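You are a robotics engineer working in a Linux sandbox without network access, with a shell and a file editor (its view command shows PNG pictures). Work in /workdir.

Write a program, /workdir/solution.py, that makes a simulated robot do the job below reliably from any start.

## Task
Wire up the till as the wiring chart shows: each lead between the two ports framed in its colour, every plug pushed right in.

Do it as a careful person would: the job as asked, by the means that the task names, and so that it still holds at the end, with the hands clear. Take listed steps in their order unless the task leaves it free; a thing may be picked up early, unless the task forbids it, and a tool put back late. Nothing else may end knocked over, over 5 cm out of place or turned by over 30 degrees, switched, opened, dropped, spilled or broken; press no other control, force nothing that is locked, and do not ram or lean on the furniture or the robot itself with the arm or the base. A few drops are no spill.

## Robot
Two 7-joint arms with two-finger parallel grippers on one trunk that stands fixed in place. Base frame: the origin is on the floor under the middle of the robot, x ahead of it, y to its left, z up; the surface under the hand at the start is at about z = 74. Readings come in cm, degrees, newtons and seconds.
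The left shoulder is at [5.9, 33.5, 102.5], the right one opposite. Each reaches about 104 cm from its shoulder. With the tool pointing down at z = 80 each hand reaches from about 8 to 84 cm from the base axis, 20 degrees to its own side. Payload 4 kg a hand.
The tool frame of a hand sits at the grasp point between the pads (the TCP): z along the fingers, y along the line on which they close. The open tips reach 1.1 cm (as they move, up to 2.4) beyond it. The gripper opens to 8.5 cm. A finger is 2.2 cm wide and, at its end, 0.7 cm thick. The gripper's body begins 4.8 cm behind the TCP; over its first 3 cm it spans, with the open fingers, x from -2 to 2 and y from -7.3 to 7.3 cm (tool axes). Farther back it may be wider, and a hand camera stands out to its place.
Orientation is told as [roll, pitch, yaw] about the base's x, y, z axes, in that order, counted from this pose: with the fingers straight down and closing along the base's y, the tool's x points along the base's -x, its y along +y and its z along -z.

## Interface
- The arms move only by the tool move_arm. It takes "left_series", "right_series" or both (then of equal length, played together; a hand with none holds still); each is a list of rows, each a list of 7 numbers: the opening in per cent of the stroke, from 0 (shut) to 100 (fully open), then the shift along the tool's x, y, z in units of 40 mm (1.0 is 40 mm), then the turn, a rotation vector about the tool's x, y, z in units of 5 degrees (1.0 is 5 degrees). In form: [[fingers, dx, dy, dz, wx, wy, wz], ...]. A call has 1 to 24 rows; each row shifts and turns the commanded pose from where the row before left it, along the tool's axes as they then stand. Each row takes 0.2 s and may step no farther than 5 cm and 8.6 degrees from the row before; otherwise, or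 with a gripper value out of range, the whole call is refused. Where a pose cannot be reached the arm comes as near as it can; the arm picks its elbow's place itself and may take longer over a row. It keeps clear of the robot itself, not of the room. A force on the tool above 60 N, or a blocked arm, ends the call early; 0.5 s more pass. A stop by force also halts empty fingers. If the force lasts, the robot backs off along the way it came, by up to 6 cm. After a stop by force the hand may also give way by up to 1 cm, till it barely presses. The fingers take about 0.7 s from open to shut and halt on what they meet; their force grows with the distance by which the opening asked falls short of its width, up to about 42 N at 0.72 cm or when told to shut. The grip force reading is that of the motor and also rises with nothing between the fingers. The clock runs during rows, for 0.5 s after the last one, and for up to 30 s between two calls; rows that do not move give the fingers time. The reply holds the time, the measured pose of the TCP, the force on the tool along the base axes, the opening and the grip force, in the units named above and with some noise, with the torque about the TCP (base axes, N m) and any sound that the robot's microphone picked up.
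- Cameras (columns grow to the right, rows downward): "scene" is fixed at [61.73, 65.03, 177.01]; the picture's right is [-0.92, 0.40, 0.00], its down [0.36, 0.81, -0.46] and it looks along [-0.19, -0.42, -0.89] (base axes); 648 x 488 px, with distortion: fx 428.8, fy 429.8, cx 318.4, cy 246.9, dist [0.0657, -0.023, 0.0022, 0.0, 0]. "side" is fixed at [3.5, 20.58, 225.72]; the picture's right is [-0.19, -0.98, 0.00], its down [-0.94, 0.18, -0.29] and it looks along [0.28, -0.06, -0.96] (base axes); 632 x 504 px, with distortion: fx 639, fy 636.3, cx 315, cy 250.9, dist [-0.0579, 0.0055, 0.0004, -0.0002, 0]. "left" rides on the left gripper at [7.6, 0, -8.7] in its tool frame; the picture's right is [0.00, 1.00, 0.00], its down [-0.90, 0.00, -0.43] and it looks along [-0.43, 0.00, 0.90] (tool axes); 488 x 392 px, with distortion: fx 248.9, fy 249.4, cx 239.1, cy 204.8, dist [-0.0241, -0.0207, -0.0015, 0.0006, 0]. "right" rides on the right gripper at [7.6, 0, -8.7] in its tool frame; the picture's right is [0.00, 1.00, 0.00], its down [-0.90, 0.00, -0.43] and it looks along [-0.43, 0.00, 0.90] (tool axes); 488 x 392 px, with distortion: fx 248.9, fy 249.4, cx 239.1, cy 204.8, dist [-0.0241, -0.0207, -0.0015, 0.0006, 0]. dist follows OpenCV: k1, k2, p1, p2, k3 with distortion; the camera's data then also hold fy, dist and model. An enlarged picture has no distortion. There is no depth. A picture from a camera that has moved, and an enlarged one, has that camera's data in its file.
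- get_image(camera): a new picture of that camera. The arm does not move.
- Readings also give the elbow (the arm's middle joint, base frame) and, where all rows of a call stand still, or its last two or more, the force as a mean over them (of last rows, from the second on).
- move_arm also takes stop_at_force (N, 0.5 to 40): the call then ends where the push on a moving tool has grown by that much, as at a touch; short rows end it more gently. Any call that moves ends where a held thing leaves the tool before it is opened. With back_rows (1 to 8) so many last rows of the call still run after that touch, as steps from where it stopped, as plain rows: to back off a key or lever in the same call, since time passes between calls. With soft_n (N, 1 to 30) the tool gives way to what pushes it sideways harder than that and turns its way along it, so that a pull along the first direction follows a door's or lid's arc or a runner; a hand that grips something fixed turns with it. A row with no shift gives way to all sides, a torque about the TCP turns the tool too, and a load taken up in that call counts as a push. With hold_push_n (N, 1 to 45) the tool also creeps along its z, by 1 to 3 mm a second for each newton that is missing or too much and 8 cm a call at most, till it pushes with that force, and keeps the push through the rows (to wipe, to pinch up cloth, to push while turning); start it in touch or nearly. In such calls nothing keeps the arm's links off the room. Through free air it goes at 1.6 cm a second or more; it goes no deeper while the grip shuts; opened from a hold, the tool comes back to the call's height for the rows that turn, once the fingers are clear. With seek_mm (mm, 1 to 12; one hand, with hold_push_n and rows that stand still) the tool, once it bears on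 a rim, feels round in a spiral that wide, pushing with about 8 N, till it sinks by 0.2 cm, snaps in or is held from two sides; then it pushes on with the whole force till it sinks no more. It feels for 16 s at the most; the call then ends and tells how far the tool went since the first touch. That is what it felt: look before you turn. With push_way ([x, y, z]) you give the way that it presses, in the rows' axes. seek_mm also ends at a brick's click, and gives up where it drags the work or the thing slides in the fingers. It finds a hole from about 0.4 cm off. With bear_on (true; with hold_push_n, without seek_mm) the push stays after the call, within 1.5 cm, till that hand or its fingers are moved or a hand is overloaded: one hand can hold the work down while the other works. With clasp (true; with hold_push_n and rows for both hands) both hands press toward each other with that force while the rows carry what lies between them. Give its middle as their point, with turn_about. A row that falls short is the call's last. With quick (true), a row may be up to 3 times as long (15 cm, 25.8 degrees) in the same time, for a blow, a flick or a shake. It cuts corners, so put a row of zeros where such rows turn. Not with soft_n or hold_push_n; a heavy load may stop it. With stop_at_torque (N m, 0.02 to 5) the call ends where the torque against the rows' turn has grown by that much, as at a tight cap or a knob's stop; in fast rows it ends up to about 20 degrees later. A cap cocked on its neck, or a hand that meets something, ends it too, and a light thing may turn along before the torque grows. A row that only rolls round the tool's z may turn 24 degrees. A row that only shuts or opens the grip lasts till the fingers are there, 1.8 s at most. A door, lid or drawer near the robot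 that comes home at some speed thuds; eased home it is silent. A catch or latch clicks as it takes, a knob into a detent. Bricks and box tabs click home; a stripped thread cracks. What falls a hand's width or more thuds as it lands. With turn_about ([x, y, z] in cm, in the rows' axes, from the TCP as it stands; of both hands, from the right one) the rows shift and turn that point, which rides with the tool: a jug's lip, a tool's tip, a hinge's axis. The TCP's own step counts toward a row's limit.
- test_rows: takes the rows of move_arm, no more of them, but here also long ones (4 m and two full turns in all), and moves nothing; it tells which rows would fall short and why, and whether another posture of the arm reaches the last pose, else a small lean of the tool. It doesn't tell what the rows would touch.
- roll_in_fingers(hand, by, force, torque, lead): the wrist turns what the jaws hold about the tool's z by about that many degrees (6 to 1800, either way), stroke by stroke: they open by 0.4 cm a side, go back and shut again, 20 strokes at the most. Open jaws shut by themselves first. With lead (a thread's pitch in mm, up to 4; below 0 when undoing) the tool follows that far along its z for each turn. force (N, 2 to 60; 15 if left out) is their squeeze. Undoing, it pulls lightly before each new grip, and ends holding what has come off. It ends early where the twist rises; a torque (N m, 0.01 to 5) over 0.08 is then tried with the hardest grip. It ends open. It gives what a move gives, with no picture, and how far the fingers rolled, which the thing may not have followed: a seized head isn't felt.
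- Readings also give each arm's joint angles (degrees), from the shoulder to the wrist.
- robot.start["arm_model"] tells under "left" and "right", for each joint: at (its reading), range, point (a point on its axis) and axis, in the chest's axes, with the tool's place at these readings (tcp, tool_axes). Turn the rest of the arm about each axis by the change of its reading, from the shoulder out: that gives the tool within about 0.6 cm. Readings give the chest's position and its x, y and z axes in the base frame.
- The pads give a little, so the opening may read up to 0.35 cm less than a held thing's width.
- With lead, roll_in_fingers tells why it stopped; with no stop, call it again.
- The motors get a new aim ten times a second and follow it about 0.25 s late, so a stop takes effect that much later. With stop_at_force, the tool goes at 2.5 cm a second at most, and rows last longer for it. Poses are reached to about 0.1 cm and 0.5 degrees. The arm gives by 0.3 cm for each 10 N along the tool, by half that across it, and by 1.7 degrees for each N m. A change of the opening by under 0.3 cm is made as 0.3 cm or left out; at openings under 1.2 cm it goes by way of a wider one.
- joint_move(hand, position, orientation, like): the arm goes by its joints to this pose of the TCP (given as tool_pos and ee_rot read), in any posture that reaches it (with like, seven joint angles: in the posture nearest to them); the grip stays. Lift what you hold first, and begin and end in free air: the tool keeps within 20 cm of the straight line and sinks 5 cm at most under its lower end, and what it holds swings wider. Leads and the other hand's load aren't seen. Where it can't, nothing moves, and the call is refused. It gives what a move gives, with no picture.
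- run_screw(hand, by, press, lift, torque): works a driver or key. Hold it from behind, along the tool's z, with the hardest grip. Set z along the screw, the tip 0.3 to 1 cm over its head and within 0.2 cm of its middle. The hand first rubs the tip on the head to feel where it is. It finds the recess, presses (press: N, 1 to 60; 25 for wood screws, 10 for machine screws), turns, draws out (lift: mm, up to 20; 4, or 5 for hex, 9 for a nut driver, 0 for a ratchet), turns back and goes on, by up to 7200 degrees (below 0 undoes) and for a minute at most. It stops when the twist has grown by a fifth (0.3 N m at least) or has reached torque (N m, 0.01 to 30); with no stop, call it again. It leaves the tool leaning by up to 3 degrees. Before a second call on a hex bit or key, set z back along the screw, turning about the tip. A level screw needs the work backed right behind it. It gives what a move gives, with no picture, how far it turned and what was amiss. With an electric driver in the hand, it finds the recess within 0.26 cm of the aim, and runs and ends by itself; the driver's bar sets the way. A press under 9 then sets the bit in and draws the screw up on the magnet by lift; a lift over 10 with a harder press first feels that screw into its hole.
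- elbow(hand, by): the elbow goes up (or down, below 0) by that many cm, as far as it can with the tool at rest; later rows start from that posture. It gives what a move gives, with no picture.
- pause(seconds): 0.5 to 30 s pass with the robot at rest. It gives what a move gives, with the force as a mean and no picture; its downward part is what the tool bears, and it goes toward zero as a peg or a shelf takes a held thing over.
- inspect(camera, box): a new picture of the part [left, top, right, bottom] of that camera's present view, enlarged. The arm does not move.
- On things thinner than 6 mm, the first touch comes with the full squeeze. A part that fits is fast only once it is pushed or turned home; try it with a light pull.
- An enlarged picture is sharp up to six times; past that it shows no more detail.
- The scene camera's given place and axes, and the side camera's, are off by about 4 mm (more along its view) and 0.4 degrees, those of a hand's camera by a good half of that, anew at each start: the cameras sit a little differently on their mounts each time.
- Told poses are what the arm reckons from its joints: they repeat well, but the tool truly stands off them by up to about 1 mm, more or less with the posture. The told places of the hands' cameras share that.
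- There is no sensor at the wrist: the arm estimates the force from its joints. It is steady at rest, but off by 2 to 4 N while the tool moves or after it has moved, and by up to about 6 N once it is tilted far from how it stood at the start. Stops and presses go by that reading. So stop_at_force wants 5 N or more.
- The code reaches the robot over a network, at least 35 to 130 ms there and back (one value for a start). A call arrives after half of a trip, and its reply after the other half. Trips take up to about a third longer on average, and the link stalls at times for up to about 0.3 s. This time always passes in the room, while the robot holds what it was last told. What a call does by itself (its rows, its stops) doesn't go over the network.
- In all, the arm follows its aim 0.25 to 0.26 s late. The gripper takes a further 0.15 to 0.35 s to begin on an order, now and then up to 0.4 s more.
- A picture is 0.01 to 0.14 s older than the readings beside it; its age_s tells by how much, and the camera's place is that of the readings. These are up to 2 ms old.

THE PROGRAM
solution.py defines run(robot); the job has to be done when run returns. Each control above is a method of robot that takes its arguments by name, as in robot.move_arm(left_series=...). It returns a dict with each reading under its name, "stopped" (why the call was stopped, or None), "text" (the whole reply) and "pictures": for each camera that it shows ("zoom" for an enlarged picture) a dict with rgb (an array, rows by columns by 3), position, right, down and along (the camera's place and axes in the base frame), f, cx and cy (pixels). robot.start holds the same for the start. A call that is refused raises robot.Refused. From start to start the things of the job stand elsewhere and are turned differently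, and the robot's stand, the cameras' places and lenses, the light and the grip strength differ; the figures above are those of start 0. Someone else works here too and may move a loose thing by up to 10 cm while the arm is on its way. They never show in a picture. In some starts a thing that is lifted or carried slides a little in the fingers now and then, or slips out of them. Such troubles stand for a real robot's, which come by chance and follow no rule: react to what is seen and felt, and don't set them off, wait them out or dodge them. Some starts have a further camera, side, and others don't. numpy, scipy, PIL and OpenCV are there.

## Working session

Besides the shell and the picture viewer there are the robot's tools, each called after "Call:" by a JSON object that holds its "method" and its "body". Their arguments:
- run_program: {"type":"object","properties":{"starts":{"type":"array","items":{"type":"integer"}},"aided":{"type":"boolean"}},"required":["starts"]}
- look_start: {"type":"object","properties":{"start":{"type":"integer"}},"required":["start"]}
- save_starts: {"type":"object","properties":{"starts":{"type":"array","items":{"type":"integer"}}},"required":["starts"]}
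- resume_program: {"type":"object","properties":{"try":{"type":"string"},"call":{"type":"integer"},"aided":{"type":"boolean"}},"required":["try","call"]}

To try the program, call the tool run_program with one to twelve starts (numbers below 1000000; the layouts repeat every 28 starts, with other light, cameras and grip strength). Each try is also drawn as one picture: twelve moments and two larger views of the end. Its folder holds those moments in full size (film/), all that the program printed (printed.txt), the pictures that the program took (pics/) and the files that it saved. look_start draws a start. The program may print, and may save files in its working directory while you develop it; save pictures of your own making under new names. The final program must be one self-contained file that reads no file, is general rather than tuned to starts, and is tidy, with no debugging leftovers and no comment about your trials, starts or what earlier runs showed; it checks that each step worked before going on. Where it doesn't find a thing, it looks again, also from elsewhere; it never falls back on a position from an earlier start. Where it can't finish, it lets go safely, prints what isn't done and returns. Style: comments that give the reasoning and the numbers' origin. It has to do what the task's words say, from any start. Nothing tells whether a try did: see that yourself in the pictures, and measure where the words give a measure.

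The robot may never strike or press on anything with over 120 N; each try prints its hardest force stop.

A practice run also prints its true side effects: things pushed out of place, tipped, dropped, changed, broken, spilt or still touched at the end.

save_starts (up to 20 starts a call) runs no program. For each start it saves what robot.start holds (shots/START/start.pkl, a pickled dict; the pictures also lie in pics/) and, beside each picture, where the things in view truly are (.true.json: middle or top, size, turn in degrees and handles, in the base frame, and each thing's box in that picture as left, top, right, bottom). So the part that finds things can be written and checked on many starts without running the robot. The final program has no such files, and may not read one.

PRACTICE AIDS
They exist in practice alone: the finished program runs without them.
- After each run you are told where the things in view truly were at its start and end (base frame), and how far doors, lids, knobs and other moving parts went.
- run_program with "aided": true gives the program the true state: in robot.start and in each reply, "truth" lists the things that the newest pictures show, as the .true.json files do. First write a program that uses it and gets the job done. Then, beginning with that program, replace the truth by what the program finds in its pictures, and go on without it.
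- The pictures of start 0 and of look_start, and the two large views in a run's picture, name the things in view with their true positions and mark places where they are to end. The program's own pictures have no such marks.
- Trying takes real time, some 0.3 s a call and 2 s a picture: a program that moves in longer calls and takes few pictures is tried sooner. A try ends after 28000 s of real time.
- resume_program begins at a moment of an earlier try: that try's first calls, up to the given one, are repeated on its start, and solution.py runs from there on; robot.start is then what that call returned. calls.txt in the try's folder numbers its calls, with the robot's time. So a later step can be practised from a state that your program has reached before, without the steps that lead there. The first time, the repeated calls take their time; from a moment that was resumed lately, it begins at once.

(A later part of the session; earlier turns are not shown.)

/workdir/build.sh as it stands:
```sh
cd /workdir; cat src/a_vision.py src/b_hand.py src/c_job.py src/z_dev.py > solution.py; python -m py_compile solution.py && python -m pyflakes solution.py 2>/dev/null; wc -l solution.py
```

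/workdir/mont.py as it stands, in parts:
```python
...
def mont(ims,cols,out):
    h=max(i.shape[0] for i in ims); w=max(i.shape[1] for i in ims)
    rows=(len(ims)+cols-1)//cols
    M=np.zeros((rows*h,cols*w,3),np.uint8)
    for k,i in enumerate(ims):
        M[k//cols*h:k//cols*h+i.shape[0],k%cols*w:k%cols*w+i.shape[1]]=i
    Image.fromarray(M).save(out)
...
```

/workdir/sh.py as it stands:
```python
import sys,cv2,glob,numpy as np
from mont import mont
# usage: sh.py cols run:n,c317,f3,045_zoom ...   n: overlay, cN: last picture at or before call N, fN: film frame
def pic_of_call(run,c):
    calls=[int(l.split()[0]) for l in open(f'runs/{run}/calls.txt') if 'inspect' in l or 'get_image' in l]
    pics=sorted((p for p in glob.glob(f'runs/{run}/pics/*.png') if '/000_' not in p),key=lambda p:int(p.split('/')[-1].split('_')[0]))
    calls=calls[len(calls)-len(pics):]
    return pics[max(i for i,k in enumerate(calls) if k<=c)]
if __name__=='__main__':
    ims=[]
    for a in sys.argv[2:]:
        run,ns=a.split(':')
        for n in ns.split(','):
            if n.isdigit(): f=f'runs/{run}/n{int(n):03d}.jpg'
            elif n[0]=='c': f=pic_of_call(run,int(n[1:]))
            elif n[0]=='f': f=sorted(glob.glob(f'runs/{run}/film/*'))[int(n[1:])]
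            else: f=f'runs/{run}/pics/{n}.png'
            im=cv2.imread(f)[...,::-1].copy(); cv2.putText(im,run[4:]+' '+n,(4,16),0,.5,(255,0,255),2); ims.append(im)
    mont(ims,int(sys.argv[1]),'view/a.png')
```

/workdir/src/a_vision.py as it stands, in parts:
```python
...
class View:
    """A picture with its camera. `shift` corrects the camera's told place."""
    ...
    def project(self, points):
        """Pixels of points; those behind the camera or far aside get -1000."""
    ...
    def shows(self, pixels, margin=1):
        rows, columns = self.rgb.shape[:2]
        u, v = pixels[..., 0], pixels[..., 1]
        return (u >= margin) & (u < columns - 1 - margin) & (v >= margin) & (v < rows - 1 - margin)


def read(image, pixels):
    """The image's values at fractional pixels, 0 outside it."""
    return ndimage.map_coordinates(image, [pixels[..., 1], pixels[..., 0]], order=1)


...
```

View /workdir/view/a.png

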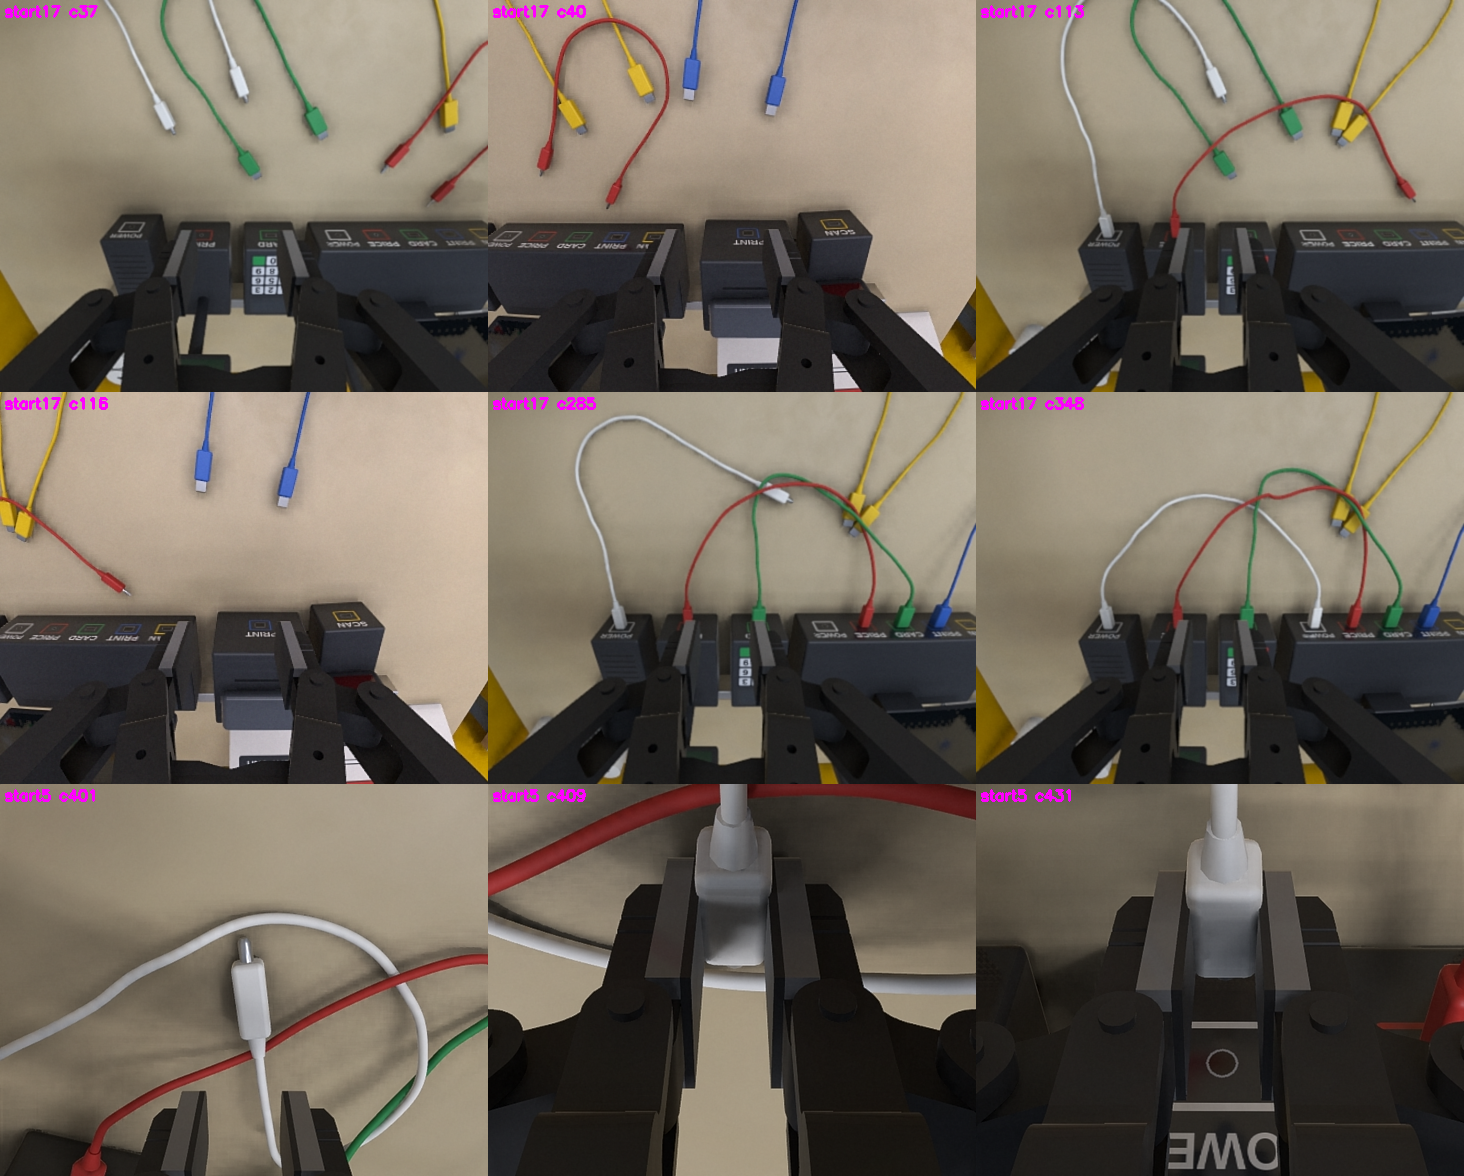

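```bash
cd /workdir; cat r1.py | head -30; python r1.py | cut -c1-220; cat mont.py
```

```text
import pickle,json,glob,numpy as np
for s in range(28):
    d=pickle.load(open(f'shots/{s}/start.pkl','rb'))
    if s==0:
        for h in('left','right'):
            m=d['arm_model'][h]
            print({k:m[k] for k in m if k not in ("at","range","point","axis")})
        print(d.keys())
    T={}
    for f in glob.glob(f'shots/{s}/pics/*.true.json'):
        for t in json.load(open(f))['things']:
            T[(t['name'],tuple(t['centre']))]=t
    pl=sorted([t for t in T.values() if 'plug' in t['name']],key=lambda t:t['centre'][1])
    ot=[t for t in T.values() if 'plug' not in t['name'] and 'lead' not in t['name']]
    print(s,[(t['name'][:4],t['centre'][:2],t['yaw']) for t in ot],' '.join('%s(%.0f,%.0f,%.0f)'%(t['name'][0],*t['centre'][:2],t['yaw']+90) for t in pl), np.round(d['left_joint angles']).astype(int)[[0,6]],np.round(d['right_joint angles']).astype(int)[[0,6]])
{'slides': [False, False, False, False, False, False, False], 'tcp': [42.77, 16.86, 10.53], 'tool_axes': [[-1.0, -0.0006, -0.0026], [-0.0006, 1.0, -0.0021], [0.0026, -0.0021, -1.0]]}
{'slides': [False, False, False, False, False, False, False], 'tcp': [43.72, -14.21, 7.61], 'tool_axes': [[-1.0, 0.0005, -0.0001], [0.0005, 1.0, 0.0001], [0.0001, 0.0001, -1.0]]}
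dict_keys(['stopped', 'text', 'time', 'left_tool_pos', 'left_ee_rot', 'left_force', 'left_wrist_torque', 'left_finger_gap', 'left_grasp_force', 'left_joint angles', 'left_elbow', 'right_tool_pos', 'right_ee_rot', 'right_
0 [('card', [63.0, -20.5], -90.0)] w(49,-37,4) w(49,-27,4) g(49,-21,4) g(49,-11,4) r(49,-2,-6) r(50,8,-6) y(43,11,3) y(42,20,5) b(43,28,27) b(39,37,27) [ -8 146] [  1 144]
1 [('rece', [60.4, 12.1], -88.0)] w(49,-45,-8) w(51,-35,-8) g(35,-20,-28) r(50,-17,17) g(40,-11,-26) r(47,-8,16) y(47,3,21) y(42,12,23) b(42,20,-18) b(45,30,-18) [ 35 133] [119 135]
2 [('card', [68.0, -15.5], -90.0)] w(54,-33,34) w(48,-24,34) g(56,-18,18) g(53,-8,18) r(53,-0,9) y(44,7,-10) r(51,10,8) y(45,17,-10) b(49,23,-11) b(51,32,-11) [-34 143] [  5 139]
3 [('card', [67.4, -15.5], -90.0)] w(53,-38,11) w(51,-28,11) g(52,-18,-18) g(55,-9,-18) y(44,6,-22) r(54,11,3) y(48,15,-21) r(52,22,1) b(52,37,-3) b(52,47,-3) [-15 156] [  2 138]
4 [('rece', [65.2, 23.7], -92.0)] w(44,-36,-23) w(52,-29,-23) g(50,-22,24) g(46,-13,23) r(53,-5,10) y(46,0,-16) r(51,5,7) y(49,10,-16) b(45,28,-16) b(48,38,-16) [-20 138] [ -6 143]
5 [('card', [68.0, -15.5], -90.0)] w(50,-23,-25) g(46,-15,2) w(54,-14,-22) r(55,-7,37) g(45,-5,1) r(49,1,34) y(56,15,15) y(53,25,15) b(51,37,30) b(46,45,30) [-23 148] [ -2 143]
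6 [('rece', [55.9, 18.9], -89.0)] w(43,-38,-13) w(44,-28,-14) g(40,-24,8) g(43,-14,2) r(44,-10,-2) r(44,-0,-2) y(39,5,-6) y(40,15,-6) b(39,22,-38) b(46,30,-38) [  0 146] [-29 143]
7 [('rece', [66.6, 18.6], -93.0)] w(51,-48,9) w(50,-38,9) g(52,-16,-16) r(52,-11,-7) g(54,-6,-16) r(53,-1,-7) y(48,8,2) y(48,18,2) b(54,25,-2) b(54,35,-2) [  6 141] [-31 139]
8 [('card', [68.0, -15.5], -90.0)] w(53,-35,8) w(52,-25,8) g(51,-21,-3) g(52,-11,-3) r(51,-2,-2) r(51,8,-2) y(53,16,6) y(52,26,6) b(49,32,-4) b(50,42,-4) [  6 161] [  5 145]
9 [('rece', [66.6, 28.4], -86.0)] w(50,-38,-35) w(55,-30,-35) g(48,-13,10) g(46,-3,10) r(53,4,0) r(53,14,0) y(46,15,-7) y(47,25,-7) b(49,38,-5) b(50,48,-5) [-44 147] [-11 144]
10 [('rece', [71.3, 14.0], -92.0)] w(55,-48,1) w(55,-38,0) g(58,-34,25) g(54,-24,25) r(57,-6,-11) y(60,-0,20) r(59,4,-6) y(56,9,23) b(48,16,-6) b(50,26,-6) [ 16 142] [115 137]
11 [('card', [68.0, -25.5], -90.0)] w(42,-41,-17) w(45,-32,-17) g(48,-15,22) r(53,-9,-11) g(44,-6,22) y(52,-3,5) r(55,1,-11) y(51,7,5) b(51,25,30) b(46,34,30) [  4 144] [-22 145]
12 [('rece', [73.0, 23.5], -90.0)] w(45,-27,-29) w(50,-18,-30) g(50,-11,9) r(56,-6,3) g(48,-2,10) r(56,4,3) y(56,14,-8) b(59,18,2) y(57,24,-8) b(57,28,-8) [-16 134] [-35 139]
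13 [('rece', [63.0, 23.5], -90.0)] w(44,-28,-27) g(42,-19,-19) w(49,-19,-27) g(45,-9,-19) r(50,4,-12) y(42,9,-16) r(52,14,-12) y(45,19,-16) b(41,30,-8) b(43,40,-8) [ -6 162] [-28 144]
14 [] w(64,-45,25) w(60,-36,25) g(58,-16,-5) r(64,-11,9) g(59,-6,2) r(60,-2,8) y(60,4,8) y(58,14,8) b(65,27,21) b(61,37,21) [  5 151] [-14 148]
15 [('rece', [68.0, 28.5], -90.0)] w(49,-35,8) w(48,-25,8) g(44,-13,-8) g(45,-3,-8) r(56,3,14) r(54,13,14) y(54,21,-1) y(54,31,-1) b(51,38,13) b(48,47,13) [-28 149] [-14 142]
16 [('pric', [73.0, -30.3], -90.0)] w(46,-28,-3) g(58,-21,14) w(47,-18,-3) g(55,-11,14) r(57,-6,-11) r(59,3,-11) y(58,12,-21) y(62,22,-21) b(56,31,-2) b(56,41,-2) [  2 144] [-28 145]
17 [('card', [68.0, -20.5], -90.0)] w(46,-34,22) w(42,-25,22) g(52,-24,33) g(47,-15,33) r(51,-4,-32) y(45,2,21) r(56,5,-32) y(42,11,21) b(41,17,-10) b(43,27,-10) [ -5 156] [-22 143]
18 [('pric', [63.0, -30.3], -90.0)] w(37,-34,-18) w(40,-26,-20) g(49,-25,31) g(44,-16,31) r(43,-6,-31) r(48,2,-31) y(48,11,-7) y(49,21,-7) b(46,31,12) b(44,41,12) [-26 142] [-33 138]
19 [('rece', [57.2, 18.0], -94.0)] w(44,-47,25) w(40,-38,25) g(40,-28,-22) g(43,-19,-21) r(44,-12,11) r(43,-2,13) y(42,4,14) y(39,14,14) b(36,20,-27) b(40,29,-27) [ 14 142] [-32 145]
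20 [('pric', [68.0, -35.3], -90.0)] w(48,-39,37) w(42,-31,37) g(49,-15,5) r(50,-9,-2) g(51,-5,4) r(51,1,-2) y(52,11,-23) y(56,20,-23) b(45,22,-2) b(45,32,-2) [  8 151] [-48 143]
21 [('pric', [68.0, -25.3], -90.0)] w(53,-34,-4) w(54,-24,-4) g(47,-11,-25) g(56,-5,-32) r(54,0,-2) y(54,5,28) r(54,10,-2) y(48,16,31) b(48,22,-2) b(49,32,-2) [-10 151] [-12 146]
22 [('rece', [70.5, 13.5], -87.0)] w(56,-48,2) w(56,-38,2) g(48,-18,-21) r(62,-15,8) g(52,-10,-20) r(60,-5,7) y(56,2,-1) b(54,8,-1) y(56,12,-1) b(54,18,0) [ -2 138] [118 136]
23 [('rece', [65.8, 29.0], -91.0)] w(46,-24,16) g(56,-18,9) w(43,-14,18) g(54,-8,9) r(52,1,-21) r(55,11,-19) y(46,15,5) y(45,25,-5) b(50,34,25) b(45,42,30) [-31 147] [  6 142]
24 [('rece', [65.5, 18.1], -92.0)] w(48,-41,-10) w(49,-31,-10) g(44,-14,-12) g(46,-4,-12) r(54,0,3) y(50,5,-14) r(52,11,4) y(54,15,-20) b(46,20,-10) b(47,30,-8) [  0 141] [-20 145]
25 [('card', [58.0, -20.5], -90.0)] w(41,-41,-17) w(44,-32,-17) g(42,-20,21) g(39,-11,21) r(44,-4,-6) y(45,2,7) r(46,6,-1) y(43,11,8) b(44,34,35) b(38,42,35) [ -5 154] [-18 144]
26 [('pric', [70.2, -31.5], -93.0)] w(52,-36,-21) w(56,-26,-21) g(50,-13,1) r(57,-8,18) g(51,-3,0) r(52,2,9) y(53,12,4) y(52,22,4) b(58,30,-2) b(59,40,-2) [  0 156] [-32 140]
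27 [('rece', [66.4, 28.0], -89.0)] w(44,-32,-33) w(49,-24,-35) g(52,-16,25) g(48,-7,18) r(52,-0,-9) y(46,6,-30) r(52,11,-4) y(52,14,-35) b(50,33,15) b(48,42,15) [-39 144] [  2 145]
import pickle,sys,numpy as np
from PIL import Image
def mont(ims,cols,out):
    h=max(i.shape[0] for i in ims); w=max(i.shape[1] for i in ims)
    rows=(len(ims)+cols-1)//cols
    M=np.zeros((rows*h,cols*w,3),np.uint8)
    for k,i in enumerate(ims):
        M[k//cols*h:k//cols*h+i.shape[0],k%cols*w:k%cols*w+i.shape[1]]=i
    Image.fromarray(M).save(out)
if __name__=='__main__':
    for g in range(0,28,12):
        ims=[pickle.load(open(f'shots/{s}/start.pkl','rb'))['pictures']['right']['rgb'] for s in range(g,min(g+12,28))]
        mont(ims,4,f'view/r{g}.png')
```

```bash
cd /workdir; cat > ortho.py <<'E'
import pickle,sys,numpy as np,cv2
exec(open('src/a_vision.py').read())
from mont import mont
ims=[]
for s in map(int,sys.argv[1:]):
    d=pickle.load(open(f'shots/{s}/start.pkl','rb'))
    x,y=np.mgrid[72:16:-1/5.5,56:-58:-1/5.5]
    P=np.stack([x,y,0*x+74.2],-1)
    out=np.zeros(x.shape+(3,))
    for cam in ['scene','left','right']:
        v=View(d['pictures'][cam]); px=v.project(P)
        ok=v.shows(px)
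        if cam!='scene':
            ok&=px[...,1]<228
            ok&=(y*(1 if cam=='left' else -1)>0)
        im=np.stack([read(v.rgb[...,c],px) for c in range(3)],-1)
        out[ok]=im[ok]
    out=out.astype(np.uint8).copy(); cv2.putText(out,str(s),(4,20),0,.7,(255,0,255),2); ims.append(out)
mont(ims,3,'view/a.png')
E
python ortho.py 1 2 4 5 10 11 12 13 14 17 20 21 22 24 25
```

```text
(no output)
```

View /workdir/view/a.png

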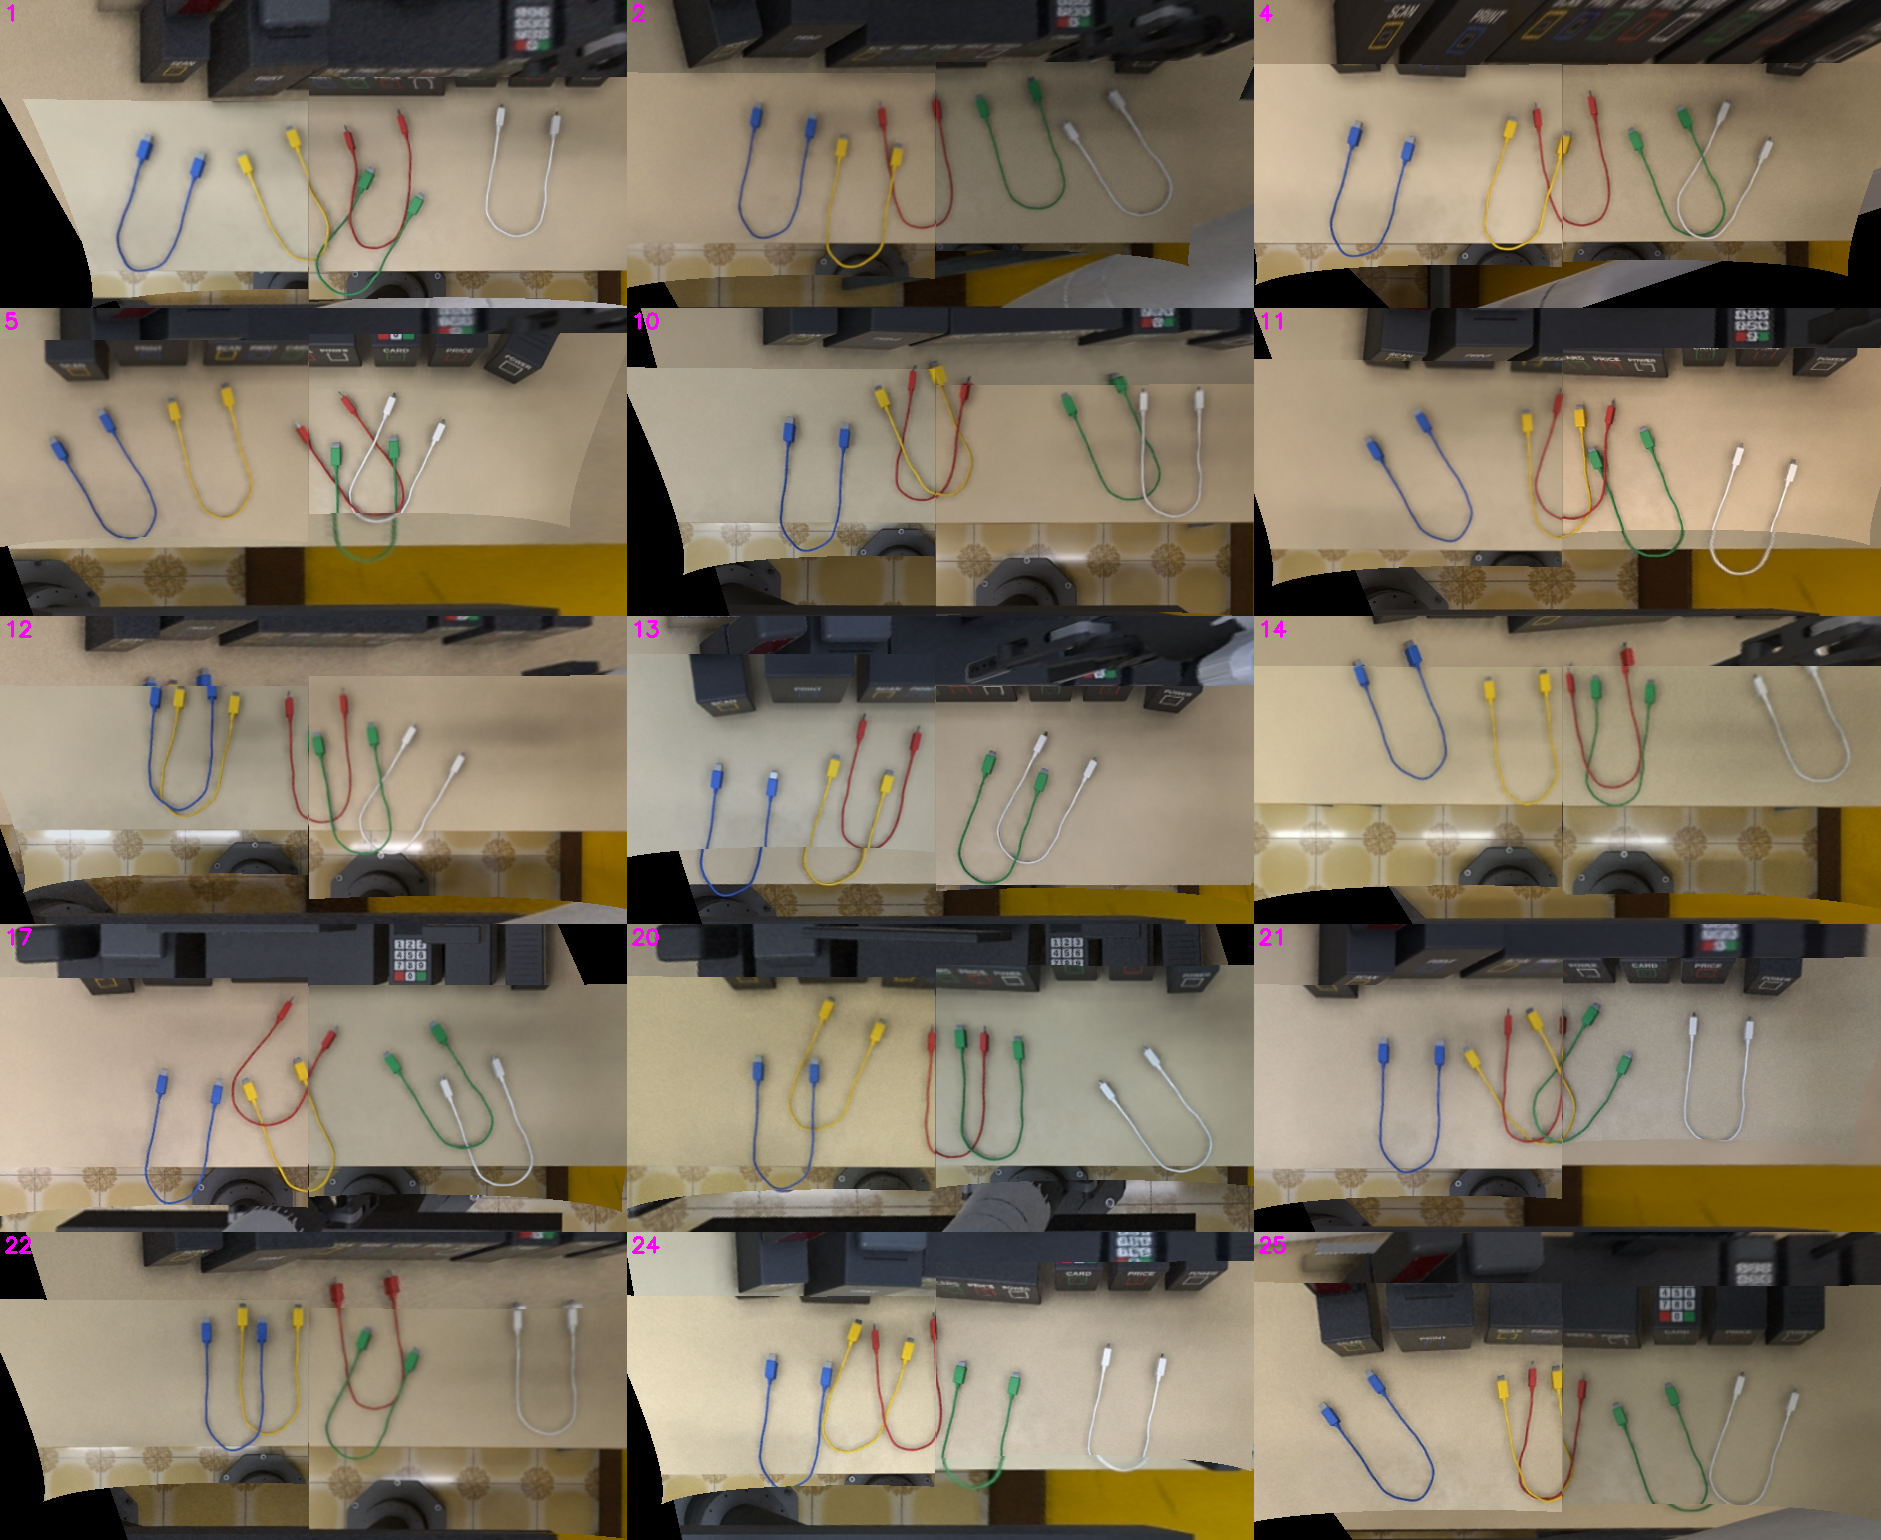

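```bash
cd /workdir; python sh.py 3 012_start10:c41,c146,c249,c270,c308,c470; ls runs/012_start10/film; cat runs/012_start10/printed.txt | tail -5; grep -h "held" runs/01[12]_start*/log.txt | awk '{print}' | sed 's/#.*//' | awk '{$1="";print}' | sort | uniq | shuf -n 25 --random-source=solution.py
```

```text
00_0s.png
01_22s.png
02_47s.png
03_68s.png
04_91s.png
05_114s.png
06_150s.png
07_186s.png
08_232s.png
09_288s.png
10_355s.png
11_432s.png
seated 9 tries 14
 held 1.21 [ 0.14 -0.02 0. -0. -7.45 0.06] 0.78
 held 1.80 [ 0.1 -0.01 0. 0. -9.71 0.04] 0.68
 held 1.79 [ 0.14 0.01 0. -0. -11.6 -0.04] 0.73
 ~ move_arm stopped in row 5 (left hand): the held thing left the tool; the commanded pose is now the measured one []
 held 1.27 [ 0.04 0.02 0. -0. -3.42 -0.07] 0.29
 held 1.20 [ 0.08 -0.03 0. 0. -3.83 -0.05] 0.78
 held 1.68 [ 0.11 0.01 0. -0. -5.48 0.05] 0.81
 held 1.22 [ 0.14 -0.03 0. -0. -8.71 -0.02] 0.66
 held 1.80 [ 0.13 -0.01 0. 0. -9.56 -0.07] 0.70
 held 1.80 [ 0.33 0.03 -0. 0. -6.85 0.08] 0.52
 held 1.80 [ 0.03 -0. -0. 0. -4.69 0.18] 0.82
 held 1.72 [ 0.18 -0.04 0. -0. -10.62 0.11] 0.80
 held 1.21 [ 0.15 0.02 0. -0. -5.4 0.12] 0.83
 held 1.79 [ 0.14 0.04 0. 0. -13.58 0.01] 0.61
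 held 1.80 [ 0.1 -0.01 -0. -0. -10.63 0. ] 0.63
 held 1.80 [ 0.12 -0.04 -0. -0. -11.33 0.01] 0.67
 held 1.28 [ 0.12 0.13 0. 0. -2.13 0.08] 0.12
 held 1.81 [ 0.01 -0. 0. -0. 2.02 -0.03] 0.52
 held 1.67 [ 0.19 0. 0. -0. -10.94 -0.04] 0.70
 held 1.80 [ 0.14 -0. 0. 0. -11.51 -0.08] 0.78
 held 1.21 [ 0.14 -0.01 0. -0. -5.69 -0.03] 0.78
 held 1.68 [ 0.14 0. 0. -0. -8.75 -0.02] 0.75
 held 1.68 [ 0.13 0.01 0. -0. -9.36 0.01] 0.83
 held 1.28 [ 0.05 0. 0. -0. -3.85 -0.07] 0.34
 held 1.80 [0.63 0.06 0. 0. 2. 0.2 ] 0.73
```

View /workdir/view/a.png

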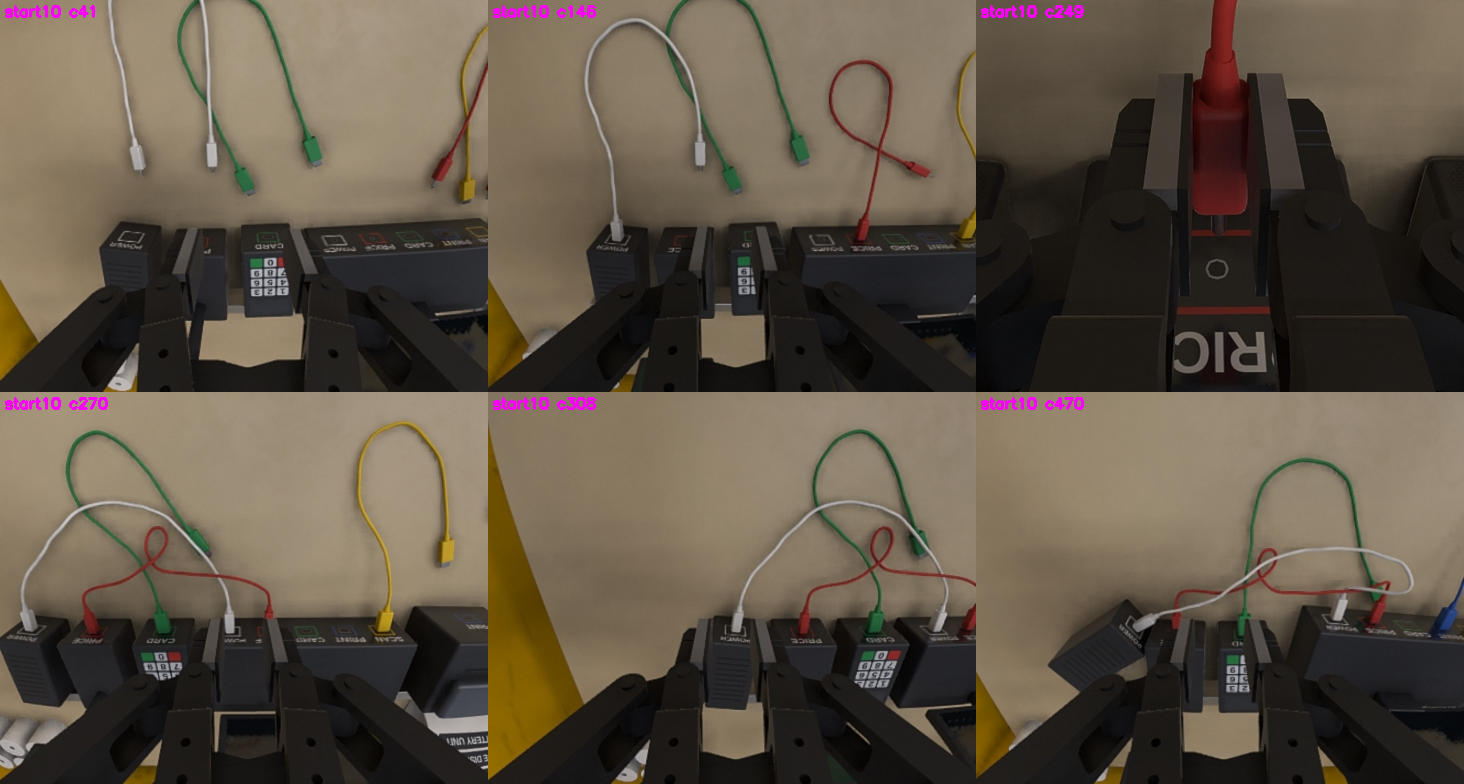

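```bash
cd /workdir; sed -n '/\[311\]/,/\[333\]/p' runs/012_start10/log.txt | cut -c1-200; python sh.py 3 012_start10:c316,c322,c325,c330,c333,c418
```

```text
[311] survey g(56,-24,30|0.7|0.00) y(57,10,18|1.2|0.00) b(51,27,66|1.2|0.00) 
[312] == green right -12.00 [ 55.95 -24.28  74.64   0.     0.    30.  ] [65.85 -9.72 78.    0.    0.    2.79] 
[316] close green [ 55.88 -23.99  74.64   0.     0.    33.86] 0.65 clutter 0.00 2.30  #58
[322] grasp green gap 1.81 [-0.9 -0.3  1.7] [-0.2  0.4  1.6] [-0.01 -0.03  0.    0.    0.03 -0.1 ] 0.44  #59
[324] held 1.81 [ 0.01 -0.    0.   -0.    2.02 -0.03] 0.52  #60
[324] gap port [ 0.6  -0.07  0.    0.    0.    0.07] 0.18 zfree -0.001  #61
[327] TROUBLE the green port is not where it was 
[333] survey g(63,-9,30|1.1|0.00) y(57,10,12|1.1|0.00) b(50,27,72|1.1|0.00) 
```

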